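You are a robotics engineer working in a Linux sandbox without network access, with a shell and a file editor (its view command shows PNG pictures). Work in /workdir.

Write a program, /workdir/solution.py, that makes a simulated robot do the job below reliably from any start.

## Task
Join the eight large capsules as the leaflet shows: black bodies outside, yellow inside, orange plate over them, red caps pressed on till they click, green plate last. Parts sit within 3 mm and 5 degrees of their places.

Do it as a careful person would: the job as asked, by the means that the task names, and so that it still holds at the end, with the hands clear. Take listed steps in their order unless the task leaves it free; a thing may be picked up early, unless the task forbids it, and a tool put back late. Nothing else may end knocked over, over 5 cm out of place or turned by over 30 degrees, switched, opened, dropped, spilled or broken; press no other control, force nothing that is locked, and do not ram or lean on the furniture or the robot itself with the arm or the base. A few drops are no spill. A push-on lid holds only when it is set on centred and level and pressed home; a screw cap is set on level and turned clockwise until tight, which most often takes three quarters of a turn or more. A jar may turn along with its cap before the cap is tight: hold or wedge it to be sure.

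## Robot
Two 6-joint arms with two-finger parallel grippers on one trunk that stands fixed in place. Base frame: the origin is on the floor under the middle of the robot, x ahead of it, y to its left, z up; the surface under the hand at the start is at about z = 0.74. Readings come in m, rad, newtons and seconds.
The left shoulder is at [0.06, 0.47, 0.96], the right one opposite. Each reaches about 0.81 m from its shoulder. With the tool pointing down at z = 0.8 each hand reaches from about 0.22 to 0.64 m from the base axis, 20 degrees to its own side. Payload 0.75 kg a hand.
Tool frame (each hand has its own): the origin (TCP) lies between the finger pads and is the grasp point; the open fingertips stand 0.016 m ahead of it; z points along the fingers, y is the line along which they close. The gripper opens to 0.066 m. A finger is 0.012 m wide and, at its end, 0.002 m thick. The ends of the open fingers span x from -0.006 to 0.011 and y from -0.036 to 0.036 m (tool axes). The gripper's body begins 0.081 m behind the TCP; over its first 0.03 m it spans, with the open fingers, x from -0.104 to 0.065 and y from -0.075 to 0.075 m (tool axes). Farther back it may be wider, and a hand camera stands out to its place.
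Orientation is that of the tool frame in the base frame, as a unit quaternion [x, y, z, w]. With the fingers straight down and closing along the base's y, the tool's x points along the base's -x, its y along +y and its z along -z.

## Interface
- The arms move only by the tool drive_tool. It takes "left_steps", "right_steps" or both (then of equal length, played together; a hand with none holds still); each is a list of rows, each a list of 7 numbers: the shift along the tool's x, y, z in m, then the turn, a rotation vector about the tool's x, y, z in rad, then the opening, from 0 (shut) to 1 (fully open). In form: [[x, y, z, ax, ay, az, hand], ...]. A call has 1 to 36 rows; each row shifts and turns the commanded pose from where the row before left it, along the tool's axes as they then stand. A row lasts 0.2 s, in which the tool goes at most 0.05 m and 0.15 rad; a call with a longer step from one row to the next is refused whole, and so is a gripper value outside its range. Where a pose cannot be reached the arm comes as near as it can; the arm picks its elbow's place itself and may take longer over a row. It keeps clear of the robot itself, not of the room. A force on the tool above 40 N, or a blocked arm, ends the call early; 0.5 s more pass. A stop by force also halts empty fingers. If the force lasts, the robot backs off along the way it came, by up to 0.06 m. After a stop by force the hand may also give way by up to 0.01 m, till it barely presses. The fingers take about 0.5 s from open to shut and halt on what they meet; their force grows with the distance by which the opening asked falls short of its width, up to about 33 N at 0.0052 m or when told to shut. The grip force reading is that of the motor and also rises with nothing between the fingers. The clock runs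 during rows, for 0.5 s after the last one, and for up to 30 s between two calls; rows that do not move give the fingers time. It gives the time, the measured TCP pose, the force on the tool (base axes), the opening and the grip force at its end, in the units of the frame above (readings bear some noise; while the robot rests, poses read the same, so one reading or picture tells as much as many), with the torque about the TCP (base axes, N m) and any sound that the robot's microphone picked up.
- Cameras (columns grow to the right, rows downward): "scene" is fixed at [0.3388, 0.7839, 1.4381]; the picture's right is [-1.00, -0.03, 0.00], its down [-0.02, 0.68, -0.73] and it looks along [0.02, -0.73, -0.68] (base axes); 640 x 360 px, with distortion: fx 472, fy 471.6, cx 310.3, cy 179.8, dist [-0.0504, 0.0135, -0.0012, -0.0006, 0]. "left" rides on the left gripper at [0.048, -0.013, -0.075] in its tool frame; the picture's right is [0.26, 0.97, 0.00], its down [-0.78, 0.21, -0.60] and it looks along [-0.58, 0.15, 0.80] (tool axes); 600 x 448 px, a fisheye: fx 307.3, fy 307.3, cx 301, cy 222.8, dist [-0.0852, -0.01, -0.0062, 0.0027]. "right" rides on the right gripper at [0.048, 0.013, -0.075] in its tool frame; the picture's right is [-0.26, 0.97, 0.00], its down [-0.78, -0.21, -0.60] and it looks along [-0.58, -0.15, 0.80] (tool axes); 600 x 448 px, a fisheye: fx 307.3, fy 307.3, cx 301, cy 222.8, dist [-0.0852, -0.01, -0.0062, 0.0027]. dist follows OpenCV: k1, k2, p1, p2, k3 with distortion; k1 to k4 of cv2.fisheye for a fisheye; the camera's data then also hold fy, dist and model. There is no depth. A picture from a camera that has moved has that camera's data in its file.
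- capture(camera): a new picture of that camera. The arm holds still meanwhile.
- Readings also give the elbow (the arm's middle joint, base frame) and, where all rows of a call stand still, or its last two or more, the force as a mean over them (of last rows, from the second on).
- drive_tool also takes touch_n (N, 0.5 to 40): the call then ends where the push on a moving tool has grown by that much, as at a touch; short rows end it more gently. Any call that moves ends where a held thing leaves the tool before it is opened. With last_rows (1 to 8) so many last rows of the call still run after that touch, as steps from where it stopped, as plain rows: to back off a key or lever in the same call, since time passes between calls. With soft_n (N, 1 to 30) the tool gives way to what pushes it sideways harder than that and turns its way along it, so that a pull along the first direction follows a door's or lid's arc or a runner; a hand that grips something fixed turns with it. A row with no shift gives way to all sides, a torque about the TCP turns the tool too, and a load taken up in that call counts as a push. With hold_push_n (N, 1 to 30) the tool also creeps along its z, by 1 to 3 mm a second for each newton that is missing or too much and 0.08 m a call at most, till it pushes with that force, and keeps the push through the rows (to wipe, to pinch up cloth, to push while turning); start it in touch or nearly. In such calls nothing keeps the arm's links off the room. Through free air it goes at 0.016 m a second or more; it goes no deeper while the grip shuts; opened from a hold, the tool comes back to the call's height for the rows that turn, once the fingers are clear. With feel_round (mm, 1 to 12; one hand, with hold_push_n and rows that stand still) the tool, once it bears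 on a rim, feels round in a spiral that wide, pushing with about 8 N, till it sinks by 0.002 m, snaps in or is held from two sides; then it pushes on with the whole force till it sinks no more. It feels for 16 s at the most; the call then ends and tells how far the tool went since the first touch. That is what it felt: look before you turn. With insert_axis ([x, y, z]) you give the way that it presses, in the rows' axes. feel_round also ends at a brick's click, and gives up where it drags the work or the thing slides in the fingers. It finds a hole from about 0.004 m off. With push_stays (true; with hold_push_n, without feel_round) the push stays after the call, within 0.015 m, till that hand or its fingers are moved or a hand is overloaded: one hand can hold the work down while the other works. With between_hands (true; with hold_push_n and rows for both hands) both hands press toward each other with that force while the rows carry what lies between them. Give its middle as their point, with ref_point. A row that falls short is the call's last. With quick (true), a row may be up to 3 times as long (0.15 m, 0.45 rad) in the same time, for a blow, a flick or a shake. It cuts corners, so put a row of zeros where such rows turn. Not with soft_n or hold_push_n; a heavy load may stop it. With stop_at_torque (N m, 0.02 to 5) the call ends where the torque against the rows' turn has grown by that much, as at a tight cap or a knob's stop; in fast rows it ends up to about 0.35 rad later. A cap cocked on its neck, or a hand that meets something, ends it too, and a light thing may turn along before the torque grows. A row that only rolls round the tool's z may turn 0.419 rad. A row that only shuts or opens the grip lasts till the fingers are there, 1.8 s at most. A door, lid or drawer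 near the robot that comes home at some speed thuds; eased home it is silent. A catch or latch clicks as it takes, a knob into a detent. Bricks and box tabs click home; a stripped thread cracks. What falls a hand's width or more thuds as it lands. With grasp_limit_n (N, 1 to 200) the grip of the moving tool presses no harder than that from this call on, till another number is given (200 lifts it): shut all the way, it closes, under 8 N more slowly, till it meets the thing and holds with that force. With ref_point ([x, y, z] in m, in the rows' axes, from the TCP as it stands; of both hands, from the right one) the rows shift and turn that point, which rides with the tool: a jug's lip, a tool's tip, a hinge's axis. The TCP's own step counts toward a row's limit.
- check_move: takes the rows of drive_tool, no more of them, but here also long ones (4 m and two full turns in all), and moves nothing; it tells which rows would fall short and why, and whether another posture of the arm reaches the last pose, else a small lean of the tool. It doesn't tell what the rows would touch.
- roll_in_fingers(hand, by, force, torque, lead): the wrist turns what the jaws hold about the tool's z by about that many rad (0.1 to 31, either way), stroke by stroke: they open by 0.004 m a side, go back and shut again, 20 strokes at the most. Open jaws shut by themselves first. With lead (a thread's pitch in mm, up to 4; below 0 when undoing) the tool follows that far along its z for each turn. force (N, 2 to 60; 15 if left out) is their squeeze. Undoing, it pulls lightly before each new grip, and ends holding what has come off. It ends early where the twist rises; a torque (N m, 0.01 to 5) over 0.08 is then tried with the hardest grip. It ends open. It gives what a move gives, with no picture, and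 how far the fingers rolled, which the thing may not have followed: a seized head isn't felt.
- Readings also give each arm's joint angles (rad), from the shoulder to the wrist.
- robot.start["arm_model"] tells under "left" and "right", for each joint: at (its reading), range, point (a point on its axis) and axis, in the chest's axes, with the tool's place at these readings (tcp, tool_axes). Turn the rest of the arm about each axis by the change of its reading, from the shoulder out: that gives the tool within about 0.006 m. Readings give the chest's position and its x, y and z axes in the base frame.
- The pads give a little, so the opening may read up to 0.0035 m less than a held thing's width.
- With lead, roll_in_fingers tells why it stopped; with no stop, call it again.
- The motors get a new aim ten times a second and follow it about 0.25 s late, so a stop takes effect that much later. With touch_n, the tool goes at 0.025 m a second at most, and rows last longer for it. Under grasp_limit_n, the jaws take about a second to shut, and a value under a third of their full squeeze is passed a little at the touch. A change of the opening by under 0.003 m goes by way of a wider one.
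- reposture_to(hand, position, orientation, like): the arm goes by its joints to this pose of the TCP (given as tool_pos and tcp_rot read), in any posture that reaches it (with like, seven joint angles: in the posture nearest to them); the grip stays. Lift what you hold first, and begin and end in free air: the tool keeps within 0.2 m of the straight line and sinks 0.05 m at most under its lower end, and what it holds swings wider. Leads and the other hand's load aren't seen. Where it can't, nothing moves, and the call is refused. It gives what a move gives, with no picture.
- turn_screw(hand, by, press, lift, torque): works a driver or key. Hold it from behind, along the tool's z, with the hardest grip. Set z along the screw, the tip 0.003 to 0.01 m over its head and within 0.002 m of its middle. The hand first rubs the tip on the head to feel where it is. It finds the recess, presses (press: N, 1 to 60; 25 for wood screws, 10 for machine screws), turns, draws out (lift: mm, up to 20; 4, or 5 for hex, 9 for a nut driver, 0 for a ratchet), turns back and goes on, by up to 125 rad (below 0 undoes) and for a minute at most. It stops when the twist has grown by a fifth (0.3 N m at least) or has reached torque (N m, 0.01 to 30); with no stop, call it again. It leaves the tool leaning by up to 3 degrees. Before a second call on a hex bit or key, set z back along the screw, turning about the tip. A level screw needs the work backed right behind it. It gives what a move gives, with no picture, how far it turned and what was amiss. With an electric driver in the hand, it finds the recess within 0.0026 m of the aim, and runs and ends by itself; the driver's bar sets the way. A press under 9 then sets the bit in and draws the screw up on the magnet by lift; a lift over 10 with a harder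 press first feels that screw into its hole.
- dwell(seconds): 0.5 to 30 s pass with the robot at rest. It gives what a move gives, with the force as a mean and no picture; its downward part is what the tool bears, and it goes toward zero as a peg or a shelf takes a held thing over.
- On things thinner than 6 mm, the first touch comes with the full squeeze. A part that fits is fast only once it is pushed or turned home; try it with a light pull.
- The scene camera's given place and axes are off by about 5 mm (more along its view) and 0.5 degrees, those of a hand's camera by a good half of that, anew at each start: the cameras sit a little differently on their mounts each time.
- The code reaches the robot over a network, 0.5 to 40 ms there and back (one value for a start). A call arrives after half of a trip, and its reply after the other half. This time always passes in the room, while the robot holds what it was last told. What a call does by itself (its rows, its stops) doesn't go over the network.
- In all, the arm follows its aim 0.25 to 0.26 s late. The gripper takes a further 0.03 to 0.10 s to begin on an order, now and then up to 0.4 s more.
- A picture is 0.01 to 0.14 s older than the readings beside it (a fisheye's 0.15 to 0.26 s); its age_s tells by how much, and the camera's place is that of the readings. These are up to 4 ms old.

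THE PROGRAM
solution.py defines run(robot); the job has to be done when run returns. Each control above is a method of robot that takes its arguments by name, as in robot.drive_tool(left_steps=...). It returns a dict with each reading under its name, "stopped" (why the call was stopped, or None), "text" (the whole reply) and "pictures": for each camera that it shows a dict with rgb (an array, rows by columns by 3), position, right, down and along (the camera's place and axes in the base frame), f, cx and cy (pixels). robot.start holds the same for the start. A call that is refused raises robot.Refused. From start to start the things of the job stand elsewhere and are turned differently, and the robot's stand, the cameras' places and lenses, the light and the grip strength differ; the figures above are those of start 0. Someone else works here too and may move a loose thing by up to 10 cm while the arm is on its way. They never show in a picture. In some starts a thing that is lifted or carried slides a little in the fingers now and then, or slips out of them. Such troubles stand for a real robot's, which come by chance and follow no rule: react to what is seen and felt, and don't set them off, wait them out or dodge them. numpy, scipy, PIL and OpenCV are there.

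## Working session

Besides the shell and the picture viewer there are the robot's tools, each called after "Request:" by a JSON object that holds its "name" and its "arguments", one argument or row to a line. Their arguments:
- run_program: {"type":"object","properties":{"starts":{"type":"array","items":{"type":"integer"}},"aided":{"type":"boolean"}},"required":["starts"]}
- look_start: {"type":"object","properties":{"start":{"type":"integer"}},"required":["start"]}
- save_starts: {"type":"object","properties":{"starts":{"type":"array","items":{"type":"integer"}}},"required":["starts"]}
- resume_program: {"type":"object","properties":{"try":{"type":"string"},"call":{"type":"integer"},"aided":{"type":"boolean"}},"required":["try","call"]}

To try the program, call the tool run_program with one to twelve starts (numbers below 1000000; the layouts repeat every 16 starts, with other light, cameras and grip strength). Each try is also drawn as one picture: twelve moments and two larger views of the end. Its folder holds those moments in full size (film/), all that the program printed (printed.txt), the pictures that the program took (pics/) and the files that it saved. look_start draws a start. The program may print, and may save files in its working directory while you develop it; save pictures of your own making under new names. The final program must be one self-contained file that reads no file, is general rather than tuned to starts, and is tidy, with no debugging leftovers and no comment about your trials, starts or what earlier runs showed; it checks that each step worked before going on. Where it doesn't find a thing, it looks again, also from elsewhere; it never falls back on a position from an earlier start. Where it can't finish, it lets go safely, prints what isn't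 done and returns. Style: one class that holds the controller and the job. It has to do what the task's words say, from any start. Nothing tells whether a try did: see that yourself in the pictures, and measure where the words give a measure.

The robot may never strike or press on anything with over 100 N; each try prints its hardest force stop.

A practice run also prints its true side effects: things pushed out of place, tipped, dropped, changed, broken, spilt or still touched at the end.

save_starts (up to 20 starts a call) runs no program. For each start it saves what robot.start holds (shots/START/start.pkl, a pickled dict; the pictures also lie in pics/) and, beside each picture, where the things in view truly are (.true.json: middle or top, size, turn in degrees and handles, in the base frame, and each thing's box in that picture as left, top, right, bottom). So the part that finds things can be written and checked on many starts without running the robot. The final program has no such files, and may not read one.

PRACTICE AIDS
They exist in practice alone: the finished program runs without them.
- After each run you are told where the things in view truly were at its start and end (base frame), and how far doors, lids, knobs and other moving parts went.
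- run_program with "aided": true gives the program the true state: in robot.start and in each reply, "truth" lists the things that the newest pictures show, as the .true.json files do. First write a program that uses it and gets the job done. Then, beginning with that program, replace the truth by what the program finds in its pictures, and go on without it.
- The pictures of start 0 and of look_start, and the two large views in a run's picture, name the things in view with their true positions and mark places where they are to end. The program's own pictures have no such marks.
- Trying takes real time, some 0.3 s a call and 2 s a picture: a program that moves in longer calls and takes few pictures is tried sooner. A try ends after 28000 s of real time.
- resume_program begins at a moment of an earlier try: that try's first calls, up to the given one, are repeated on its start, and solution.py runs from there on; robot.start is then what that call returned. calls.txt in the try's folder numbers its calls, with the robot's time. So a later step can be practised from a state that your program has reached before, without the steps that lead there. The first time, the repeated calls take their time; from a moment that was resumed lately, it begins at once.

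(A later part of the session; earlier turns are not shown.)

```bash
cd /workdir; cat src/k_job.py src/c_kit.py
```

```text
    # ------------------------------------------------------------------------------------------ the steps

    def is_seated(self, picture, thing, seat):
        """Whether a picture shows a thing at its seat; if it shows near by, that place is noted."""
        if thing.kind in PLATES:
            seen = self.fit_plate(picture, thing, [0.001, 0.001, 0.008, 0.04, 0.04, 0.01])
            ends = apply(thing.pose, thing.shape.tips + thing.shape.half * UP) - seat
            there = np.abs(ends[:, 2]).max() < 0.0025 and np.linalg.norm(ends.mean(0)) < 0.003
        else:
            score, frame = matched(picture, thing.kind, pose(seat), pixels_for(picture, seat, 0.006))
            seen, there = score > 0.4, np.linalg.norm(frame[:3, 3] - seat) < (0.003 if thing.shape is BODY else 0.005)
            thing.pose = pose(seat) if there else frame
        thing.doubt = 0.9 if seen else 9.0
        return seen and there

    def unseated(self, steps, picture=None):
        """Those of these steps whose thing shows at its seat neither in the picture nor in further views."""
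        for variety in (0, 0, 1, 1, 1)[picture is None:]:
            if steps:
                middle = np.mean([STEPS[k][1] for k in steps], 0)
                picture = picture or self.view(self.nearest_arm(middle), middle, 0.18, variety)
                steps, picture = [k for k in steps if not self.is_seated(picture, self.seated[k], STEPS[k][1])], None
        return steps

    def check_seats(self, steps, picture=None):
        """Looks at what these steps have seated; a step whose thing is not there is to do again."""
        for k in self.unseated(steps, picture):
            self.seated.pop(k).seated = False
        if any(k not in self.seated for k in steps):
            raise RuntimeError("a part is not in its seat")

    def next_thing(self, kind, seat):
        """The loose thing to take for a seat; one that has gone missing is searched for first."""
        if self.missing(kind) > self.unfound[kind] or min((thing.tries for thing in self.loose(kind)), default=3) == 3:
            self.search_for(kind)
        if not self.loose(kind):
            raise RuntimeError(f"no loose {kind} part is in sight")
        return min(self.loose(kind), key=lambda thing: (not stands_at(thing, seat), thing.tries + np.linalg.norm(thing.pose[:3, 3] - seat)))

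    def do_step(self, index):
        """Brings one thing to its seat, by as many moves as that takes."""
        kind, seat, depth = STEPS[index]
        if kind in PLATES and not self.loose(kind):
            self.search_for(kind)
        if kind in PLATES and all(abs(plate.pose[0, 3]) > 0.06 or abs(plate.pose[1, 3]) > 0.17 for plate in self.loose(kind)):
            self.check_seats([k for k in self.seated if STEPS[k][0] in COVERED[kind]])
        self.make_room()
        thing = self.next_thing(kind, seat)
        thing.tries += 1
        for _ in range(6):
            if not (stands_at(thing, seat) and thing.doubt < 1):
                self.inspect(thing)
            if stands_at(thing, seat) and (thing.clicked or thing.shape is not CAP):
                return self.finish_step(index, thing)
            move = self.route(thing, seat, depth)
            if move is None and kind in PARTS and thing.tries > 1:
                return self.fetch(thing)
            if move is None:
                raise RuntimeError(f"there is no way to take the {kind} part")
            self.pick(thing, move)
            self.put(move.arm, move)
            if move.final:
                return self.finish_step(index, thing, self.look(move.arm))
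        raise RuntimeError(f"the {kind} part gets no nearer to its seat")

    def finish_step(self, index, thing, picture=None):
        """Makes sure that a thing is in its seat; one that has stuck is pressed down, and one that leans is straightened."""
        seat = STEPS[index][1]
        self.seated[index], thing.seated = thing, True
        for mends_left in range(3, -1, -1):
            if not self.unseated([index], picture) and (thing.clicked or thing.shape is not CAP):
                return
            mend, picture = (self.straighten, thing, seat) if thing.shape is BODY else (self.press_down, thing), None
            if not (mends_left and thing.doubt < 1 and stands_at(thing, seat) and self.attempt(*mend)):
                break
        self.seated.pop(index).seated = False
        raise RuntimeError(f"the {thing.kind} part is not in its seat")

    def make_room(self):
        """Moves the parts that would get hemmed in to stations, and has them taken first of their kind."""
        for thing in [thing for kind in PARTS for thing in self.loose(kind) if thing.brought_out < 3 and self.needed("red") > 1]:
            seats = [step[1:] for step in STEPS if step[0] == thing.kind]
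            known, thing.judged_at = np.linalg.norm(thing.pose[:3, 3] - thing.judged_at) < 0.006, thing.pose[:3, 3]
            if not (known or any(stands_at(thing, seat) for seat, _ in seats)) and self.gets_hemmed_in(thing):
                thing.tries = -1
                self.inspect(thing)
                move = self.route(thing, *seats[0], straight=False)
                thing.brought_out, thing.judged_at = thing.brought_out + 1, thing.pose[:3, 3] * (move is None)
                if move:
                    self.pick(thing, move)
                    self.put(move.arm, move)

    def attempt(self, action, *arguments):
        """Whether an action worked."""
        try:
            action(*arguments)
        except (RuntimeError, self.robot.Refused) as trouble:
            print("setback:", trouble)
            return False
        return True

    def run(self):
        if any(self.attempt(self.begin) for _ in range(3)):
            for _ in range(len(STEPS) + SPARE_ATTEMPTS):
                if self.steps_left() and not self.attempt(self.do_step, self.steps_left()[0]):
                    self.recover()
        for arm in self.arms:
            self.attempt(self.park, arm)
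        left = [f"step {k + 1} ({STEPS[k][0]})" for k in self.steps_left()]
        print("not done: " + ", ".join(left) if left else "done")


def run(robot):
    CapsuleJob(robot).run()
# ---------------------------------------------------------------------------------------------- the kit

TABLE, BOARD, RACK_TOP, PEG_TOP, STEEL_TOP, BASE_TOP, PIN_TOP = 0.74, 0.752, 0.766, 0.759, 0.764, 0.778, 0.814
BUILT_TOP, TABLE_EDGE = 0.805, -0.24
BOARD_MIDDLE, BOARD_HALF = np.array([-0.035, 0.0]), np.array([0.1593, 0.3145])
PLATE_HALF, STEEL_HALF, RACK_HALF = np.array([0.029, 0.098]), np.array([0.045, 0.11]), np.array([0.015, 0.0762])
HOLES = np.array([(x, y) for x in (0.014, -0.014) for y in (-0.054, -0.018, 0.018, 0.054)])
PINS = np.array([(0, -0.084), (0, 0.084)])
RACKS = np.array([(-0.02, 0.22), (-0.11, 0.22)])
RACK_HOLES = np.array([(x, y + step) for x, y in RACKS for step in (-0.06, -0.02, 0.02, 0.06)])
PEGS = RACK_HOLES * [1, -1]
PLATE_RESTS = np.array([(-0.125, 0.0), (0.09, -0.213)])
RESTS = np.array([(x, y + step) for x, y in PLATE_RESTS for step in (-0.036, 0.036)])
REST_HALF, REST_TOP = np.array([0.024, 0.005]), 0.764
PAD = np.array([0.0036, 0.0, 0.0095])          # the point between the fingertips that holds a thing, tool frame
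TIP, TIP_HALF = np.array([0.0036, 0.0, 0.0151]), np.array([0.0045, 0.0, 0.0])
HEADINGS = np.arange(48) * np.pi / 24


def corners(middle, half, heading=0.0):
    signs = np.array([(-1, -1), (1, -1), (1, 1), (-1, 1)])
    return signs * half @ spin(2, heading)[:2, :2].T + np.asarray(middle)[:2]


def ring_edges(centres, height, radius, kind, hole=True, count=12):
    angles = (np.arange(count) + 0.5) * 2 * np.pi / count
    spokes = np.c_[np.cos(angles), np.sin(angles), 0 * angles]
    return np.vstack([np.c_[spokes * radius + [x, y, height], -spokes if hole else spokes, np.full(count, kind)]
                      for x, y in centres])


def box_edges(centre, height, half, kind, step=0.008):
    rows = []
    for axis in (0, 1):
        across, along, length = np.eye(3)[axis], np.eye(3)[1 - axis], half[1 - axis] - 0.004
        for side in (-1, 1):
            rows += [np.r_[np.r_[centre, height] + side * half[axis] * across + t * along, side * across, kind]
                     for t in np.linspace(-length, length, int(2 * length / step) + 2)]
    return np.array(rows)


def plate_edges(height, kind, hole, pin_hole):
    return np.vstack([box_edges((0, 0), height, PLATE_HALF, kind), ring_edges(HOLES, height, hole, kind),
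                      ring_edges(PINS, height, pin_hole, kind, count=8)])


LANDMARKS = np.vstack([box_edges(BOARD_MIDDLE, BOARD, BOARD_HALF, TINT, 0.012),
                       *(box_edges(rack, RACK_TOP, RACK_HALF, WOOD) for rack in RACKS),
                       ring_edges(RACK_HOLES, RACK_TOP, 0.0074, WALL), ring_edges(PEGS, PEG_TOP, 0.0061, WOOD, False),
                       box_edges((0, 0), STEEL_TOP, STEEL_HALF, SHADE), box_edges((0, 0), BASE_TOP, PLATE_HALF, GREEN),
                       ring_edges(HOLES, BASE_TOP, 0.0076, GREEN, count=16)])


def way_to_hold(turns, holds, costs, width, gap):
    """A thing's poses in the hand when the pads, turned like that, are at these points of it, and the fingers' gaps."""
    return SimpleNamespace(grips=inverse(pose(holds - turns @ PAD, turns)).reshape(-1, 4, 4), costs=np.repeat(costs, len(turns)),
                           width=width, gap=gap, release=min(width + 0.007, FULL_GAP))


def solid(profile, hold, tilts, mouth=None):
    """A part that is round about its z, held at that height and at rest at these tilts.

    The profile lists height over its middle and radius, in mm.
    """
    profile = np.array(profile) / 1e3
    radius, rings = profile[:, 1].max(), [ring_edges([(0, 0)], *ring, 0, False, 24) for ring in profile]
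    normals = [ring[:, 3:6] * rise - UP * flare for ring, (rise, flare) in zip(rings, unit(np.gradient(profile, axis=0)))]
    normals[0], normals[-1] = normals[0] * 0 - UP, normals[-1] * 0 + UP
    turns, shallow = hand_turn(0, np.arange(72) * np.pi / 36), np.array([0, 0.002])[:, None, None]
    across = way_to_hold(turns, hold * UP - shallow * turns[:, :, 2], [0, 0.3], 2 * radius, 2 * radius + 0.02)
    return SimpleNamespace(hull=np.vstack(rings)[:, :3], normals=np.vstack(normals), half=profile[-1, 0], radius=radius,
                           tilts=tilts, mouth=mouth, tips=-profile[-1:, :1] * UP, spins=spin(2, HEADINGS), ways=[across])


def plate(half, kind, hole):
    """A plate of that half thickness; it is held across or, far from the robot, between a hole and its end."""
    def pad_heights(turns, depth):
        return half - depth - (np.array([(-0.0048, 0, 0.0056), (0.0049, 0, 0.0056)]) @ turns[:, 2].T).min(0)

    turns, along = hand_turn(np.pi / 2, np.arange(-12, 13) * np.pi / 36), np.arange(-4, 5) * 0.012
    holds = along[:, None, None] * np.eye(3)[1] + pad_heights(turns, min(2 * half, half + 0.004))[:, None] * UP
    across = way_to_hold(turns, holds, 300 * along ** 2, 2 * PLATE_HALF[0], FULL_GAP)
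    turns, ends = hand_turn(0, np.arange(-6, 7) * np.pi / 36), corners((0, 0), np.array([HOLES[0, 0], 0.079]))
    holds = np.c_[ends, np.zeros(4)][:, None] + pad_heights(turns, 0.006)[:, None] * UP
    by_end = way_to_hold(turns, holds, [3] * 4, 0.038, 0.046)
    rim = box_edges((0, 0), 0, PLATE_HALF, 0)[:, :3]
    return SimpleNamespace(hull=np.vstack([rim + half * UP, rim - half * UP]), half=half, spins=spin(2, np.array([0, np.pi])),
                           edges=plate_edges(half, kind, hole, 0.00445), tips=np.c_[PINS, [-half] * 2], ways=[across, by_end])


BODY = solid([(-17, 1.8), (-16.2, 3.8), (-14.5, 5.7), (-12.3, 6.7), (-10, 7), (16.9, 7), (16.95, 7), (17, 7)],
             0.009, (0, np.pi / 2))
CAP = solid([(-10.2, 8.4), (-10.1, 8.4), (2.5, 8.4), (4.5, 8.1), (6.5, 7.2), (8.2, 5.7), (9.5, 3.6), (10.2, 1)],
            0.001, (0, 2.04, 2.67, np.pi), ring_edges([(0, 0)], -0.0102, 0.0078, 0)[:, :3])
PARTS = {"yellow": BODY, "black": BODY, "red": CAP}
PLATES = {"orange": plate(0.003, ORANGE, 0.00785), "green": plate(0.0065, GREEN, 0.0087)}
SHAPES = {**PARTS, **PLATES}

# The leaflet's steps: what goes where, and from how far above its seat it is guided.
STEPS = [*(("yellow", np.r_[HOLES[k], 0.781], 0.014) for k in (1, 2, 5, 6)),
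         *(("black", np.r_[HOLES[k], 0.781], 0.014) for k in (0, 3, 4, 7)),
         ("orange", 0.781 * UP, 0.036),
         *(("red", np.r_[hole, 0.7945], 0.014) for hole in HOLES),
         ("green", 0.7905 * UP, 0.030)]
COVERED = {"orange": ("yellow", "black"), "green": ("red",)}
```

```bash
cd /workdir; cat src/e_parts.py src/f_robot.py
```

```text
# ---------------------------------------------------------------------------------------------- finding parts

BOARD_SPOTS = np.array([(x, y, BOARD) for x in np.arange(-0.18, 0.12, 0.01) for y in np.arange(-0.3, 0.3, 0.01)])
BOARD_SPOTS = BOARD_SPOTS[height_at(widened(fixture_heights(), 0.02), BOARD_SPOTS) < BOARD + 0.001]
SOCKETS = np.vstack([np.c_[RACK_HOLES, [BOARD] * 8], np.c_[HOLES, [STEEL_TOP] * 8]]) + BODY.half * UP
TABLE_GRID = np.dstack(np.meshgrid(np.arange(-0.28, 0.3, 0.004), np.arange(-0.58, 0.58, 0.004), 0, indexing="ij"))
TABLE_GRID[..., 2] = np.maximum(height_at(floor_levels(), TABLE_GRID), BOARD) + 0.013


def ramp(values, middle, width):
    return np.clip((values - middle) / width + 0.5, 0, 1)


def sharpened(values):
    """A map with each soft edge made into a step at its middle."""
    high, low = cv2.dilate(values, np.ones((7, 7))), cv2.erode(values, np.ones((7, 7)))
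    return low + (high - low) * ramp((values - low) / (high - low + 1e-6), 0.5, 0.3)


def in_view(picture, points):
    ahead = unit(apply(inverse(picture.camera), points))[..., 2] > 0.55
    return ahead & lookup(picture.free, pixels_of(picture, points))


def in_sight(picture, points, heights):
    """Which points show in a picture steeply enough, with nothing of the height map before them."""
    sight = picture.camera[:3, 3] - points
    between = points + sight * np.linspace(0.03, 0.4, 8)[:, None, None]
    return in_view(picture, points) & (unit(sight)[:, 2] > 0.55) & (height_at(heights, between) < between[..., 2]).all(0)


def board_colour(picture):
    """The colour features of the white board's brighter half, in a list that is empty if too little of it shows."""
    seen = BOARD_SPOTS[in_view(picture, BOARD_SPOTS)]
    if len(seen) < 60:
        return []
    features = lookup(picture.features, pixels_of(picture, seen))
    return [np.median(features[features[:, 0] >= np.median(features[:, 0])], 0)]


def add_colour_maps(picture, whites):
    """Notes how much each pixel looks like each kind of thing, and masks off what is dark beyond the table."""
    white = np.median(whites or [(5.35, 0.1, 0.03)], 0).astype(np.float32)
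    light, warmth, green = np.moveaxis(picture.features - white, -1, 0)
    red_green, green_blue = warmth / 2 - green, warmth / 2 + green
    tests = {"red": [ramp(-green, 0.2, 0.2)],
             "yellow": [ramp(np.maximum(green_blue, sharpened(green_blue)), 0.54, 0.2), ramp(-red_green, -0.56, 0.12), ramp(red_green, 0.05, 0.1)],
             "black": [ramp(-light, 0.8, 0.4), ramp(-np.abs(red_green - 0.03), -0.22, 0.1),
                       ramp(-np.abs(green_blue - 0.03), -0.25, 0.1), ramp(warmth, -0.14, 0.1)],
             "orange": [ramp(red_green, 0.45, 0.2), ramp(green, -0.1, 0.1), ramp(green_blue, 0.3, 0.2)],
             "green": [ramp(green, 0.16, 0.12), ramp(-red_green, 0.15, 0.1)]}
    tests["hollow"] = tests["red"] + [ramp(white[0] + white[2] - np.log(picture.colour[..., 1] + 15), 1.8, 0.3)]
    tests["dull"] = [ramp(-green, 0.1, 0.1), ramp((picture.colour[..., 1] - picture.colour[..., 0]) / np.exp(white[0]), -0.36, 0.08)]
    picture.maps = {kind: np.minimum.reduce(maps) for kind, maps in tests.items()}
    picture.unhidden, dark = picture.free.copy(), np.nonzero(picture.free & (picture.maps["black"] > 0))
    if len(dark[0]):
        picture.free[dark] = on_level(picture, np.c_[dark[::-1]], TABLE)[:, 0] > TABLE_EDGE + 0.002


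def contour(pixels):
    return cv2.convexHull(np.asarray(pixels, np.float32))[:, 0]


def silhouette(picture, frame, points):
    return contour(pixels_of(picture, apply(frame, points)))


def covered(shape, polygons, margin=0):
    """The mask of the pixels in convex polygons and within a margin round them."""
    mask = np.zeros(shape[:2], np.uint8)
    for polygon in polygons:
        polygon = np.rint(polygon.clip(-2000, 2000) * 16).astype(np.int32)
        cv2.fillConvexPoly(mask, polygon, 1, shift=4)
        cv2.polylines(mask, [np.r_[polygon, polygon[:1]]], False, 1, 2 * margin + 1, shift=4)
    return mask > 0


def without(picture, things):
    """The picture with these things masked off."""
    hidden = covered(picture.free.shape, [silhouette(picture, thing.pose, thing.shape.hull) for thing in things], 2)
    return SimpleNamespace(**{**vars(picture), "free": picture.free & ~hidden})


def solid_outline(kind, count=48):
    """The outline of a body or cap against whatever is neither of its colour nor as dark as the fingers."""
    shape = SHAPES[kind]

    def outline(picture, view):
        facing = (unit(inverse(view)[:3, 3] - shape.hull) * shape.normals).sum(1)
        hull = shape.hull[np.isin(shape.hull[:, 2], shape.hull[facing > 0.3, 2])]
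        pixels = project(picture, apply(view, hull))
        ring = cv2.convexHull(pixels.astype(np.float32), returnPoints=False)[:, 0]
        ring = np.r_[ring, ring[0]]
        way = np.r_[0, np.cumsum(np.linalg.norm(np.diff(pixels[ring], axis=0), axis=1))]
        marks = (np.arange(count) + 0.5) / count * way[-1]
        along = np.array([np.interp(marks, way, column) for column in np.c_[hull[ring], pixels[ring]].T]).T
        points, pixels = along[:, :3], along[:, 3:]
        normals = unit((np.roll(pixels, 1, 0) - np.roll(pixels, -1, 0))[:, ::-1] * [1, -1])
        normals *= np.sign((normals * (pixels - pixels.mean(0))).sum())

        def contrast(lines):
            own, dark = sample(picture.maps[kind], lines), sample(picture.maps["black"], lines)
            return own[:, :-4] - np.maximum(own, dark)[:, 4:]
        return SimpleNamespace(points=points, pixels=pixels, normals=normals, contrast=contrast)
    return outline


def fit_held(picture, kind, frame):
    """The pose of a part between the fingers, which close along its y; it may have slid far from where it was."""
    view, outline, blurs = inverse(picture.camera) @ frame, solid_outline(kind), (4, 2, 1.2, 0.8, 0.6)
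    near = fit(picture, view, outline, np.diag([0.0025, 0.0006, 0.0015, 0.01, 0.03, 0.001]), blurs=blurs)
    far = best_fit(picture, view, outline, np.diag([0.004, 0.0006, 0.006, 0.01, 0.03, 0.001]), np.zeros(3),
                   lattice((-1, 0, 1), 0, (-1.2, 0, 1.2), 0, 0, 0), blurs=blurs, noise=1.0)
    found = far if far.score > 1.25 * near.score + 2 else near
    return frame @ twist(found.step) if found.share > 0.13 else frame


def part_turn(heading, tilt):
    """A part's axes when its top leans toward the heading."""
    return spin(2, heading) @ spin(1, tilt)


def tilt_of(frame):
    return np.arccos(np.clip(frame[2, 2], -1, 1))


def stands_at(thing, seat):
    """Whether a thing is upright over its seat, though it may lean or stick there."""
    aside = np.abs(apply(thing.pose, thing.shape.tips) - seat) - np.abs(thing.shape.tips)
    return tilt_of(thing.pose) < 0.5 and np.linalg.norm(aside[:, :2], axis=1).max() < (0.009 if thing.shape is BODY else 0.006)


def pixels_for(picture, place, length):
    """How many pixels a length takes up at a place."""
    return int(picture.focal[0] * length / np.linalg.norm(picture.camera[:3, 3] - place))


def matched(picture, kind, frame, reach):
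    """How much of a part's colour lies where it would show, in discs of its width, and where it fits best.

    Its sides count for little where they are seen at a slant, for there they mirror the table.
    """
    shape, eye = SHAPES[kind], apply(inverse(frame), picture.camera[:3, 3])
    pixels = pixels_of(picture, apply(frame, shape.hull))
    facing = (unit(eye - shape.hull) * shape.normals).sum(1)
    low = np.floor(pixels.min(0)) - 1
    size = (np.ceil(pixels.max(0)) - low + 2).astype(int)
    if size.max() > 250 or (facing > 0.4).sum() < 3:
        return -1.0, frame

    def tally(name, polygon, price):
        stencil = cv2.resize(covered(3 * size[::-1], [(polygon - low) * 3 + 1]).astype(np.float32), size, interpolation=cv2.INTER_AREA)
        window = np.dstack(np.meshgrid(*(start + np.arange(-reach, length + reach) for start, length in zip(low, size))))
        return cv2.matchTemplate((lookup(picture.maps[name], window) - np.float32(price)) * lookup(picture.free, window), stencil, cv2.TM_CCORR)

    scores = 1.2 * tally(kind, contour(pixels), 0.2) + 0.8 * tally(kind, contour(pixels[facing > 0.4]), 0.95)
    if shape.mouth is not None:
        scores -= tally("hollow", contour(pixels), 0)
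        if facing[0] > 0.1:
            scores += 2.5 * tally("hollow", silhouette(picture, frame, shape.mouth), 0.1)
        if facing[0] > 0.7:
            scores += 1.5 * tally(kind, contour(pixels), 0.72) + 5 * tally("dull", silhouette(picture, frame, shape.mouth * [0.6, 0.6, 1]), 0.65)
    near = np.maximum(scores - scores.max() + 0.02 * abs(scores.max()) + 1e-3, 0)
    shift = (np.indices(near.shape)[::-1] * near).sum((1, 2)) / near.sum() - reach
    place = on_level(picture, pixels_of(picture, frame[:3, 3]) + shift, frame[2, 3])[0]
    return scores.max() / (np.pi * (picture.focal[0] * shape.radius / np.linalg.norm(eye)) ** 2), pose(place, frame[:3, :3])


def rest_height(shape, turn):
    return -(shape.hull @ turn[2]).min()


def tilted(shape, spot, tilt):
    """A part's poses, by heading, when it leans on the level where it would stand upright at the spot."""
    turns = part_turn(HEADINGS, tilt)
    return pose(spot + (rest_height(shape, turns[0]) - shape.half) * UP, turns)


def resting(picture, kind, pixel, level, tilt, heading, reach):
    """A part that rests on a level at this tilt and heading, matched near a pixel."""
    turn = part_turn(heading, tilt)
    place = on_level(picture, pixel, level + rest_height(SHAPES[kind], turn))[0]
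    score, frame = matched(picture, kind, pose(place, turn), reach)
    return SimpleNamespace(kind=kind, pose=frame, heading=heading, score=score, lead=0.0, sure=True)


def best_rest(picture, kind, pixel, level, reach):
    """The likeliest of the ways a part may rest, with its lead over the one whose top points elsewhere."""
    found = []
    for tilt in SHAPES[kind].tilts:
        def rated(heading):
            return resting(picture, kind, pixel, level, tilt, heading, reach)
        options = [rated(heading) for heading in np.arange(12 if 0 < tilt < np.pi else 1) * np.pi / 6]
        first = max(options, key=lambda option: option.score)
        for option in [first] + [other for other in options if np.cos(other.heading - first.heading) < -0.99]:
            for step in (0.26, 0.13, 0.06) if len(options) > 1 else ():
                option = max(option, rated(option.heading - step), rated(option.heading + step), key=lambda one: one.score)
            found.append(option)
    found[0].score += 0.35 * (SHAPES[kind] is BODY)
    best = max(found, key=lambda option: option.score)
    best.lead = best.score - max(other.score for other in found if other.pose[:3, 2] @ best.pose[:3, 2] < 0.6)
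    return best


def surround(picture, pixels):
    """Pixels a little outside a patch."""
    spokes = ring_edges([(0, 0)], 0, 1, 0, count=24)[:, :2]
    return pixels[(pixels @ spokes.T).argmax(0)] + 3.5 * spokes


def in_socket(picture, kind, pixel):
    """A body that stands in the hole of a rack or of the base plate that shows nearest to a pixel, or None.

    From straight above, an empty hole looks just like a black body; such a sighting is not sure.
    """
    socket = SOCKETS[np.linalg.norm(pixels_of(picture, SOCKETS + BODY.half * UP) - pixel, axis=1).argmin()]
    score, frame = matched(picture, kind, pose(socket), 8)
    if score > 0.6 and np.linalg.norm(frame[:3, 3] - socket) < 0.002:
        sure = kind != "black" or unit(picture.camera[:3, 3] - socket)[2] < 0.97
        return SimpleNamespace(kind=kind, pose=pose(socket), score=score, lead=1.0, sure=sure)
    return None


def sightings(picture, kind, floor, ground):
    """The parts of a kind in a picture; how they rest is told only for those seen closely from above."""
    shape, holes, light = SHAPES[kind], pixels_of(picture, SOCKETS - 0.006 * UP), picture.features[..., 0]
    least = max(3, pixels_for(picture, picture.camera[:3, 3] * [1, 1, 0] + BOARD * UP, 0.006 * (kind == "black")) | 1)
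    mask = cv2.morphologyEx((picture.free & (picture.maps[kind] > 0.5)).astype(np.uint8), cv2.MORPH_OPEN,
                            cv2.getStructuringElement(cv2.MORPH_ELLIPSE, (least, least)))
    for pixels in patches(mask, 20):
        middle, ring = pixels.mean(0), surround(picture, pixels)
        spot = on_level(picture, middle, BOARD + shape.half)
        sight, level = picture.camera[:3, 3] - spot[0], float(height_at(floor, spot[0]))
        distance = np.linalg.norm(sight)
        size = picture.focal[0] * shape.radius / distance
        if not (1.8 < len(pixels) / size ** 2 < 16 and level > 0 and in_sight(picture, spot + 0.02 * UP, ground)[0]):
            continue
        whole = lookup(picture.unhidden, ring).all()
        close = whole and distance < 0.2 and sight[2] > 0.88 * distance
        hole_gap, reach = np.linalg.norm(holes - middle, axis=1).min() / size, int(size * 1.2) + 1
        seen = in_socket(picture, kind, middle) if shape is BODY and distance < 0.33 and hole_gap < 3 else None
        if not seen:
            blurred = np.percentile(lookup(light, ring), 40) - np.median(lookup(light, pixels)) < 0.42
            if kind == "black" and (hole_gap < 1 or blurred):
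                continue
            seen = best_rest(picture, kind, middle, level, reach) if close else resting(picture, kind, middle, level, 0, 0, reach)
        seen.doubt = distance * (0.3 + np.arccos(sight[2] / distance)) + (not close) + (not whole)
        if seen.score > 0.45:
            yield seen


def best_box(evidence):
    """The level pose of the plate-sized box on the table grid that holds the most evidence, and how full it is."""
    best = (-1.0, None)
    for heading in np.arange(36) * np.pi / 36:
        stencil = covered((53, 53), [corners((0, 0), PLATE_HALF, heading)[:, ::-1] / 0.004 + 26]).astype(np.float32)
        sums = cv2.filter2D(evidence, -1, stencil / stencil.sum(), borderType=cv2.BORDER_CONSTANT)
        if sums.max() > best[0]:
            best = sums.max(), pose(TABLE_GRID.reshape(-1, 3)[sums.argmax()], spin(2, heading))
    return best


# ---------------------------------------------------------------------------------------------- the job

# Spreads of an arm's errors: joint offsets, place of its foot, tool offset, and a part that varies with posture.
ERROR_SPREAD = np.r_[0.015, 0.015, 0.02, 0.04, 0.04, 0.04, 0.012, 0.012, 0.003,
                     [0.001] * 3, [0.004] * 3, [0.0009] * 3, [0.002] * 3]
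LOCAL = slice(15, 21)


# Room wanted round the hand, and what a pose costs that has less.
MARGINS = ((0.0, np.inf), (0.002, 2.5), (0.004, 0.7), (0.008, 0.25))
# Places to look at on each arm's side when searching the table.
LOOKOUTS = ((-0.06, 0.08), (-0.06, 0.22), (0.03, 0.15), (0.06, 0.36), (-0.12, 0.38), (-0.16, 0.12), (0.1, 0.04))
# Offsets to try in turn when a thing does not enter its seat.
NUDGES = np.array([(0, 0), (0, 0), (1, 0), (-1, 0), (0, 1), (0, -1), (1.6, 1.6), (-1.6, -1.6), (1.6, -1.6), (-1.6, 1.6)]) * 1.2e-3
# Forces with which a thing is pressed home, one after the other, N.
PRESSES = (2, 4, 7, 10, 13)
SPARE_ATTEMPTS = 24


class CapsuleJob:
    """Controls both arms and does the job. A step that does not work raises RuntimeError and is tried anew."""

    def __init__(self, robot):
        self.robot = robot
        self.reply = robot.start
        self.base = pose()
        self.arms = [self.new_arm(side) for side in ("left", "right")]
        self.working = None
        self.clicks = 0
        self.random = np.random.default_rng(0)
        self.things = []
        self.seated = {}
        self.last_place = np.zeros(3)
        self.unfound = dict.fromkeys(SHAPES, 0)
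        self.evidence = {kind: np.zeros(TABLE_GRID.shape[:2], np.float32) for kind in PLATES}
        self.ground = np.full(MAP_SHAPE, PIN_TOP, np.float32)
        self.floor = floor_levels()

    # ------------------------------------------------------------------------------------------ where an arm is

    def new_arm(self, side):
        model, mirror = self.reply["arm_model"][side], self.reply["arm_model"][side]["axis"][0][2]
        arm = SimpleNamespace(side=side, shoulder=np.add(self.reply["chest position"], model["point"][1]),
                              signs=np.array([mirror, 1, 1, mirror, 1, mirror]), opening=1.0, held=None,
                              errors=np.zeros(len(ERROR_SPREAD)), doubt=np.diag(ERROR_SPREAD ** 2),
                              sag=np.array([0, -0.01, 0, 0, 0, 0]), whites=[], measured=0)
        arm.joints = self.read_joints(arm)
        arm.aim, arm.order = chain(arm.shoulder, arm.joints)[0], arm.joints - arm.sag
        arm.mount = inverse(arm.aim) @ prepare(self.reply["pictures"][side]).camera
        arm.mount_doubt = np.diag([0.004] * 3 + [0.006] * 3) ** 2
        return arm

    def read_joints(self, arm):
        """The joint readings, refined by the finer reading of the tool's place."""
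        joints = np.delete(self.reply[arm.side + "_joint angles"], 2) * arm.signs
        slopes = jacobian(arm.shoulder, joints)[:3]
        miss = self.reply[arm.side + "_tool_pos"] - chain(arm.shoulder, joints)[0][:3, 3]
        return joints + slopes.T @ np.linalg.solve(slopes @ slopes.T + 0.02 * np.eye(3), miss)

    def tool(self, arm, joints=None, errors=None):
        """Where the tool truly is at these joint readings."""
        joints, errors = arm.joints if joints is None else joints, arm.errors if errors is None else errors
        tool = self.base @ chain(arm.shoulder, joints + errors[:6])[0] @ twist(errors[9:15])
        return pose(tool[:3, 3] + errors[6:9] + errors[15:18], turn_of(errors[18:]) @ tool[:3, :3])

    def joints_for(self, arm, tool):
        """The joint readings at which the tool is truly at these poses."""
        errors = arm.errors
        tool = pose(tool[..., :3, 3] - errors[6:9] - errors[15:18], turn_of(-errors[18:]) @ tool[..., :3, :3])
        return solve_joints(arm.shoulder, inverse(self.base) @ tool @ inverse(twist(errors[9:15]))) - errors[:6]

    def note_joints(self, arm):
        """Takes over the newest readings; what was learnt about the old posture fades."""
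        joints = self.read_joints(arm)
        keep = np.ones(len(ERROR_SPREAD))
        keep[LOCAL] = np.exp(-np.linalg.norm(joints - arm.joints) / 0.8)
        arm.joints, arm.errors = joints, arm.errors * keep
        arm.doubt = arm.doubt * np.outer(keep, keep) + np.diag((1 - keep ** 2) * ERROR_SPREAD ** 2)

    def hear(self, reply):
        self.clicks += bool(re.search(r"heard:.*(snap|click)", reply["text"]))
        return reply

    def take_picture(self, camera):
        return prepare(self.hear(self.robot.capture(camera=camera))["pictures"][camera])

    def hand_picture(self, arm):
        """A picture of the hand's camera with the fingers masked off."""
        picture, slices = self.take_picture(arm.side), finger_slices(self.reply[arm.side + "_finger_gap"])
        pieces = [np.vstack(pair) * [1, side, 1] for pair in zip(slices, slices[1:]) for side in (1, -1)]
        picture.free &= ~covered(picture.free.shape, [contour(project(picture, apply(inverse(arm.mount), piece))) for piece in pieces], 2)
        return picture

    def look(self, arm):
        """A picture of the hand's camera, whose true pose is measured on the fixture's edges."""
        picture = self.hand_picture(arm)
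        camera = picture.camera = self.tool(arm) @ arm.mount
        slopes = np.array([difference(camera, self.tool(arm, errors=arm.errors + step) @ arm.mount) / 1e-5
                           for step in 1e-5 * np.eye(len(arm.errors))]).T
        spread = np.linalg.cholesky(slopes @ arm.doubt @ slopes.T)
        bare = without(picture, self.things + self.carried(arm))
        found = search(bare, inverse(camera), rim_outline(LANDMARKS), spread, camera[:3, 3])
        if found.score >= 12 and found.share > 0.2:
            measured = inverse(twist(found.step, camera[:3, 3])) @ camera
            gain = arm.doubt @ np.linalg.solve(spread, slopes).T
            for _ in range(3):
                miss = difference(self.tool(arm) @ arm.mount, measured)
                arm.errors = arm.errors + gain @ np.linalg.solve(spread, miss)
            arm.doubt = arm.doubt - gain @ (np.eye(6) - np.linalg.inv(found.information)) @ gain.T
        picture.camera = bare.camera = self.tool(arm) @ arm.mount
        if picture.camera[2, 3] > BOARD + 0.2:
            arm.whites += board_colour(bare)
        add_colour_maps(picture, arm.whites)
        return picture

    def carried(self, arm):
        """What the hand holds, as a list, with its pose brought up to date."""
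        if arm.held:
            arm.held.pose = self.tool(arm) @ arm.in_hand
        return [arm.held] if arm.held else []

    def measure_mount(self, arm, picture):
        """Measures where the camera sits from the fingers in its picture."""
        spread, pivot = np.linalg.cholesky(arm.mount_doubt), arm.mount[:3, 3]
        found = best_fit(picture, inverse(arm.mount), finger_outline(arm.opening * FULL_GAP), spread, pivot,
                         lattice(*[(-1.5, 0, 1.5)] * 3, 0, 0, 0), blurs=(6, 4, 2.5, 1.5, 1, 0.8, 0.6), noise=0.6)
        if found.share > 0.65:
            arm.measured += 1
            arm.mount = inverse(twist(found.step, pivot)) @ arm.mount
            arm.mount_doubt = spread @ np.linalg.inv(found.information) @ spread.T

    def place_fixture(self, picture, tilt):
        """Searches the table for the fixture in a picture whose camera may be off by about that tilt."""
        outline = rim_outline(np.vstack([LANDMARKS, PLATES["orange"].edges + np.r_[PLATE_RESTS[0], REST_TOP + 0.003, [0] * 4]]))
        spread, pivot = np.diag([0.03, 0.03, 0.012, tilt, tilt, 0.08]), STEEL_TOP * UP
        guesses = [pose((x, y, 0)) for x in np.arange(0.38, 0.67, 0.07) for y in np.arange(-0.21, 0.22, 0.07)]
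        results = [search(picture, inverse(picture.camera) @ guess, outline, spread, pivot, 1500) for guess in guesses]
        found, guess = max(zip(results, guesses), key=lambda pair: pair[0].score)
        if found.share < 0.22 or found.score < 100:
            return False
        fixture = guess @ twist(found.step, pivot)
        middle = apply(fixture, pivot)
        self.base = inverse(pose(middle * [1, 1, 0], spin(2, np.arctan2(fixture[1, 0], fixture[0, 0]))))
        picture.camera = inverse(fixture) @ picture.camera
        return True
```

```bash
cd /workdir; cat src/g_motion.py src/h_plan.py
```

```text
    # ------------------------------------------------------------------------------------------ moving an arm

    def drive(self, arm, orders, opening=None, **options):
        """Sends the motors' aim through these joint angles, a row each or more; True if nothing stopped it."""
        arm.opening = arm.opening if opening is None else opening
        rows = []
        for order in orders:
            goal = chain(arm.shoulder, np.minimum(order + arm.sag, AIM_HIGH))[0]
            step = difference(arm.aim, goal)
            count = int(max(np.linalg.norm(step[:3]) / 0.047, np.linalg.norm(step[3:]) / 0.14)) + 1
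            for left in range(count, 0, -1):
                step = inverse(arm.aim) @ goal
                row = np.round(np.r_[step[:3, 3], vector_of(step[:3, :3])] / left, 4)
                arm.aim = arm.aim @ twist(row)
                rows.append([*row.tolist(), float(arm.opening)])
        arm.order = orders[-1]
        for first in range(0, len(rows), 36):
            self.reply = self.hear(self.robot.drive_tool(**{arm.side + "_steps": rows[first:first + 36]}, **options))
            self.note_joints(arm)
            if self.reply["stopped"] or "out of reach" in self.reply["text"]:
                arm.order = arm.joints - arm.sag * bool(self.reply["stopped"])
                arm.aim = chain(arm.shoulder, arm.order + arm.sag)[0]
                return False
        return True

    def follow(self, arm, path, opening=None, rest=2, learn=0.5, ease=True):
        """Moves along a path of joint readings; each joint's aim leads by its friction, and eases off at the end."""
        orders, before, lead = [], arm.joints, np.zeros(6)
        for joints in path:
            moving = np.abs(joints - before) > LEAST_TURN
            lead = np.where(moving, np.sign(joints - before) * FRICTION, lead)
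            before = np.where(moving, joints, before)
            orders.append(joints + lead)
        if not self.drive(arm, orders + orders[-1:] * rest + [path[-1]] * ease, opening):
            raise RuntimeError(f"the {arm.side} arm was stopped: {self.reply['stopped'] or 'out of reach'}")
        change = learn * np.clip(path[-1] - arm.joints, -0.02, 0.02)
        arm.sag, arm.order = arm.sag + change, arm.order - change

    def line(self, arm, tool, stride=0.012, **options):
        """Moves the tool straight to a pose."""
        start = self.tool(arm)
        step = difference(start, tool)
        count = int(max(np.linalg.norm(step[:3]), np.linalg.norm(step[3:]) * 0.2) / stride) + 1
        path = self.joints_for(arm, np.array([twist(step * k / count, start[:3, 3]) @ start for k in range(1, count + 1)]))
        if joint_room(path).min() < -0.03:
            raise RuntimeError(f"the {arm.side} arm does not reach there")
        self.follow(arm, path, **options)

    def settle(self, arm, tool, points, within, axis=UP):
        """Corrects the tool's pose till these points of it lie near the lines, along an axis, on which they should be."""
        for slack in np.linspace(1, 2, 9):
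            miss = apply(self.tool(arm), points) - apply(tool, points)
            aside = np.linalg.norm(miss - miss[:, 2:] * axis / axis[2], axis=1).max()
            if aside < within * slack and np.abs(miss[:, 2]).max() < 0.002 * slack and np.linalg.norm(difference(self.tool(arm), tool)[3:]) < 0.02 * slack:
                return
            self.line(arm, tool)

    def bear_down(self, arm, force, shift):
        """Aims the soft joints so that the tool, shifted sideways by so much, presses straight down with this force."""
        joints = self.joints_for(arm, shifted(self.tool(arm), shift * [1, 1, 0]))
        self.follow(arm, [joints - force * jacobian(arm.shoulder, joints)[2] / STIFFNESS], learn=0, ease=False)

    def upward_force(self, arm):
        return self.reply[arm.side + "_wrist_force"][2]

    def swung(self, arm, joints, rise):
        """The joint angles after the shoulder alone has raised the tool by that much."""
        return joints + np.eye(6)[1] * rise / jacobian(arm.shoulder, joints)[2, 1]

    def above(self, arm, tool):
        """The pose over a tool pose from which the arm can travel."""
        wanted = np.clip(0.012 - clearance(self.skyline(), tool, self.carried_points(arm)), 0, 0.08)
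        tools = shifted(tool, np.linspace(wanted, 0, 9)[:, None] * UP)
        return tools[np.argmax(joint_room(self.joints_for(arm, tools)) > -0.02)]

    def rise(self, arm):
        self.line(arm, self.above(arm, self.tool(arm)))

    def travel(self, arm, tool, gap=None):
        """Swings the arm by its joints to a pose in free air, lifting it over whatever is in the way."""
        start, goal = arm.joints, self.joints_for(arm, tool)
        if joint_room(goal) < -0.03:
            raise RuntimeError(f"the {arm.side} arm does not reach there")
        heights, points = self.skyline(), self.carried_points(arm)
        count = int(np.abs((goal - start) / [0.07, 0.07, 0.08, 0.11, 0.1, 0.13]).max()) + 3
        share = np.arange(1, count + 1)[:, None] / count
        ends = clearance(heights, np.array([self.tool(arm), tool]), points)
        wanted = np.minimum(0.018, np.minimum(ends[0] + share * 0.1, ends[1] + (1 - share) * 0.1))[:, 0] - 0.001
        for lift in np.arange(0, 0.6, 0.03):
            path = start + (goal - start) * share - lift * np.sqrt(np.sin(np.pi * share).clip(0)) * np.eye(6)[1]
            if (clearance(heights, np.array([self.tool(arm, joints) for joints in path]), points) >= wanted).all():
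                break
        else:
            raise RuntimeError(f"the {arm.side} arm has no free way")
        opening = None if gap is None else gap / FULL_GAP
        self.follow(arm, np.vstack([path[:-1], path[-2] * 0.3 + goal * 0.7, goal]), opening, learn=0.3)

    def grip(self, arm, gap, rest=1, **options):
        """Sets the fingers' gap with the arm at rest."""
        self.drive(arm, [arm.order] * rest, min(gap / FULL_GAP, 1), **options)

    def park(self, arm):
        self.travel(arm, self.tool(arm, np.array([0.8 * np.sign(arm.shoulder[1]), -0.48, 2.24, 0, 1.4, 0])))

    def use(self, arm):
        """Only one arm is over the table at a time."""
        if self.working not in (None, arm.side):
            self.park(next(other for other in self.arms if other is not arm))
        self.working = arm.side

    # ------------------------------------------------------------------------------------------ planning

    def surroundings(self):
        """The fixture, and room left for the leaflet behind it, the things beside it and the robot's stand."""
        heights = fixture_heights()
        x, y = np.indices(MAP_SHAPE) * MAP_CELL + MAP_CORNER[:, None, None]
        heights = np.where((x > 0.197) & (np.abs(y) < 0.27), np.minimum(TABLE + 1.8 * (x - 0.158), 0.97), heights)
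        heights = np.where(np.abs(y) > 0.59, 0.85, heights).astype(np.float32)
        raise_area(heights, apply(self.base, np.c_[corners((0, 0), np.array([0.195, 0.7])), np.zeros(4)]), 0.84)
        for arm in self.arms:
            raise_disc(heights, apply(self.base, arm.shoulder), 0.09, 1.02)
        return heights

    def heights(self, without=None):
        """The height map of all that stands about, but for what a hand is about to take."""
        heights = self.ground.copy()
        for thing in self.things:
            if thing is not without:
                points = apply(thing.pose, thing.shape.hull)
                raise_area(heights, points, points[:, 2].max())
        return heights

    def skyline(self):
        """The heights to keep above when travelling; a loose part may have come to stand anywhere."""
        return widened(np.maximum(self.heights(), TALLEST), 0.016)

    def carried_points(self, arm):
        points = hand_points(arm.opening * FULL_GAP)
        return np.vstack([points, apply(arm.in_hand, arm.held.shape.hull[::3])]) if arm.held else points

    def margins(self, without=None, built=False):
        """Height maps widened by each margin, as things stand or with the fixture fully built up."""
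        heights = self.heights(without)
        if built:
            raise_area(heights, corners((0, 0), PLATE_HALF - 0.002), BUILT_TOP)
        return [(widened(heights, margin), price) for margin, price in MARGINS]

    def pose_costs(self, arm, tools, margins, gap):
        """How awkward each tool pose is for an arm that comes down to it; infinite where it cannot be."""
        costs, wrists = np.full(tools.shape[:-2], np.inf), tools[..., :3, 3] - WRIST_TO_TCP * tools[..., :3, 2]
        able = (tools[..., 2, 2] < -0.35) & (np.abs(tools[..., 2, 1]) < 0.35) & (wrists[..., 2] > height_at(self.ground, wrists) + 0.07)
        able[able] = joint_room(self.joints_for(arm, shifted(tools[able], HOVER * UP))) > 0
        able[able] = joint_room(self.joints_for(arm, tools[able])) > 0.02
        tools, joints = tools[able], self.joints_for(arm, tools[able])
        slant = np.arccos(np.clip(tools[:, 2, :3] @ unit(arm.mount[:3, 3] - PAD), -1, 1))
        cost = (2 * np.maximum(0.95 - joints[:, 2], 0) + 2 * np.maximum(0.6 - joints[:, 4], 0) + 0.15 * joints[:, 3] ** 2
                + np.interp(joint_room(joints), (0.02, 0.06, 0.15), (1.5, 0.2, 0)) + np.minimum(1.5 * slant ** 2, 0.4 + 0.2 * slant))
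        placed = apply(tools.astype(np.float32), hand_points(gap))
        at = cells(placed) @ [MAP_SHAPE[1], 1]
        for heights, price in margins:
            cost[(placed[..., 2] - heights.ravel()[at]).min(1, initial=1) < 0.0005] += price
        costs[able] = cost
        return costs

    def grip_costs(self, shape, way, poses, margins, gap):
        """Costs by arm, pose and grip of having a thing in the hand at these poses."""
        tools = poses[:, None] @ inverse(way.grips)
        if len(shape.spins) > 2:
            tools[np.abs(tools[..., 2, 1]) > 0.02] = pose()
        return np.array([self.pose_costs(arm, tools, margins, gap) + way.costs for arm in self.arms])

    def pick_costs(self, thing, way, margins):
        return self.grip_costs(thing.shape, way, thing.pose @ pose(turn=thing.shape.spins), margins, way.gap)

    def free_spots(self, thing):
        """Bare, level spots for a thing's middle: some between the arms, and some near it and easy to reach.

        A fallen part also gets spots along the board's edge, beyond which the hand's cameras can swing low.
        """
        spots, room = TABLE_GRID[::3, ::3].reshape(-1, 3).copy(), widened(self.heights(thing), 0.024)
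        spots[:, 2] = height_at(self.floor, spots)
        flat = (height_at(room, spots) <= spots[:, 2]) & (-height_at(widened(-self.floor, 0.028), spots) >= spots[:, 2])
        spots = spots[flat & (spots[:, 2] < BOARD + 0.001) & (spots[:, 0] > TABLE_EDGE + 0.05)] + thing.shape.half * UP
        spans = np.array([np.linalg.norm((spots - apply(self.base, arm.shoulder))[:, :2], axis=1) for arm in self.arms])
        way = np.linalg.norm(spots - thing.pose[:3, 3], axis=1)
        ranks = [(spans.max(0) + 0.05 * way, 0.05, 5), (np.abs(spans.min(0) - 0.48) + 0.4 * way, 0.05, 5)]
        if tilt_of(thing.pose) > 1:
            inset = (BOARD_HALF - np.abs(spots[:, :2] - BOARD_MIDDLE)).min(1)
            ranks = [(rank, spacing, 2) for rank, spacing, _ in ranks] + [(np.where(inset > 0, inset, 1) + 0.01 * way, 0.08, 12)]
        return [(spot, 0) for rank, spacing, count in ranks for spot in spread_out(spots[np.argsort(rank)], spacing, count)]

    def stations(self, thing):
        """Places where a thing can be put down for a new grip, each with the depth that guides it there."""
        shape, heights = thing.shape, self.heights(thing)
        if shape is CAP:
            return self.free_spots(thing)
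        if shape is BODY:
            free = height_at(widened(heights, 0.008), RACK_HOLES) < RACK_TOP + 0.001
            return [(socket, RACK_TOP - BOARD) for socket in SOCKETS[:len(RACK_HOLES)][free]]
        return [(spot + shape.half * UP, 0) for spot in np.c_[PLATE_RESTS, [REST_TOP] * 2]
                if height_at(heights, shape.hull * 1.1 + spot).max() < REST_TOP + 0.001]

    def cheapest(self, thing, way, picks, puts, places, extras, depth, final=False):
        """The move with the arm and grip for which taking a thing and putting it at one of the places costs least."""
        totals = picks.min(1) + (puts + np.reshape(extras, (-1, 1))).min(1) + [[0.3 * (arm.side != self.working)] for arm in self.arms]
        side, grip = np.unravel_index(totals.argmin(), totals.shape)
        return SimpleNamespace(cost=totals.min(), arm=self.arms[side], way=way, grip=way.grips[grip], places=places, extras=extras,
                               start=thing.pose @ pose(turn=thing.shape.spins[picks[side, :, grip].argmin()]), depth=depth, final=final)

    def laid(self, shape, spot, margins, ends):
        """A part's poses on its side at a spot, each with the cost of taking it again for a move that costs so much by grip."""
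        way, places = shape.ways[0], np.vstack([tilted(shape, spot, sign * shape.tilts[1]) for sign in (1, -1)])
        costs = (self.grip_costs(shape, way, places, margins, way.gap) + ends[:, None]).min((0, 2)).reshape(2, -1)
        return places, 1.5 + np.minimum(costs, np.roll(costs[::-1], len(HEADINGS) // 2, 1)).ravel().clip(None, 12)

    def detours(self, thing, way, picks, ends):
        """The moves that put a thing down at a station, each with the cost of going on from there.

        A fallen cap is stood up there, perhaps with a lean that it loses by itself. Any fallen part may first be
        laid on its side at a better heading.
        """
        shape, margins, usual = thing.shape, self.margins(thing, built=thing.kind in PARTS), thing.shape.ways[0]
        fallen, options = tilt_of(thing.pose) > 1, []
        for spot, depth in self.stations(thing):
            upright = self.grip_costs(shape, usual, pose(spot, shape.spins), margins, usual.gap)
            onward = 1.5 + (upright.min(1) + ends).min()
            if shape is CAP and fallen:
                onward, leaning = min(onward, 9), np.minimum(np.roll(upright, 2, 2), np.roll(upright, -2, 2)).min(1)
                options += [(tilted(shape, spot, lean), onward + 2 * abs(lean), 0) for lean in (-0.26, -0.13, 0, 0.13, 0.26)]
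                places, extras = self.laid(shape, spot, margins, leaning)
                options.append((places, onward + extras, 0))
            else:
                options.append((pose(spot, shape.spins), onward, depth))
        if shape is BODY and fallen:
            options += [(*self.laid(shape, spot, margins, ends), 0) for spot, _ in self.free_spots(thing)]
        for places, extras, depth in options:
            yield self.cheapest(thing, way, picks, self.grip_costs(shape, way, places, margins, way.gap), places, extras, depth)

    def route(self, thing, seat, depth, straight=True):
        """The next move that brings a thing to its seat, straight if that is allowed and easy, else by a station; or None."""
        shape, margins, seats, moves = thing.shape, self.margins(thing), pose(seat, thing.shape.spins), []
        puts = self.grip_costs(shape, shape.ways[0], seats, margins, shape.ways[0].release)
        puts += 15 * np.maximum(np.arccos(-shape.ways[0].grips[:, 2, 2]) - 0.8, 0)
        for way in shape.ways:
            picks = self.pick_costs(thing, way, margins)
            if straight and way is shape.ways[0]:
                moves.append(self.cheapest(thing, way, picks, puts, seats, 0.0, depth, final=True))
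            if all(move.cost > 3 for move in moves) and np.isfinite(picks).any():
                moves += self.detours(thing, way, picks, puts.min(1))
        return min((move for move in moves if np.isfinite(move.cost)), key=lambda move: move.cost, default=None)

    def gets_hemmed_in(self, thing):
        """Whether a loose part will be much harder to take once the fixture is built up."""
        now, later = (self.pick_costs(thing, thing.shape.ways[0], self.margins(thing, built)).min() for built in (False, True))
        return later > now + 2

    def vantage(self, arm, target, distance, variety=0.0):
        """A tool pose, near the present one, from which the arm's camera looks down on a place, from higher if need be."""
        turns = hand_turn(HEADINGS[:, None], np.linspace(-0.8, 0.5, 27)).reshape(-1, 3, 3)
        turns, sights = np.tile(turns, (2, 1, 1)), unit(np.repeat([(-0.33, 0, 0.94), (-0.05, 0, 1)], len(turns), 0))
        rays = (turns @ sights[..., None])[..., 0]
        tools = pose(target - turns @ arm.mount[:3, 3] - distance * rays, turns)
        joints = self.joints_for(arm, tools)
        costs = (8 * (1 + rays[:, 2]) + 0.08 * np.abs(joints - arm.joints).sum(1) + 0.2 * joints[:, 3] ** 2 + 0.7 * sights[:, 0]
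                 + variety * np.cos(np.arctan2(turns[:, 1, 1], turns[:, 0, 1]) - self.random.uniform(0, 2 * np.pi)))
        costs[~(joint_room(joints) > 0.05)] = np.inf
        heights, points = self.skyline(), hand_points(FULL_GAP)
        for index in np.argsort(costs)[:np.isfinite(costs).sum()]:
            if clearance(heights, tools[index], points) > 0.01:
                return tools[index]
        if distance < 0.25:
            return self.vantage(arm, target, 1.22 * distance, variety)
        raise RuntimeError(f"the {arm.side} camera cannot get over that place")
```

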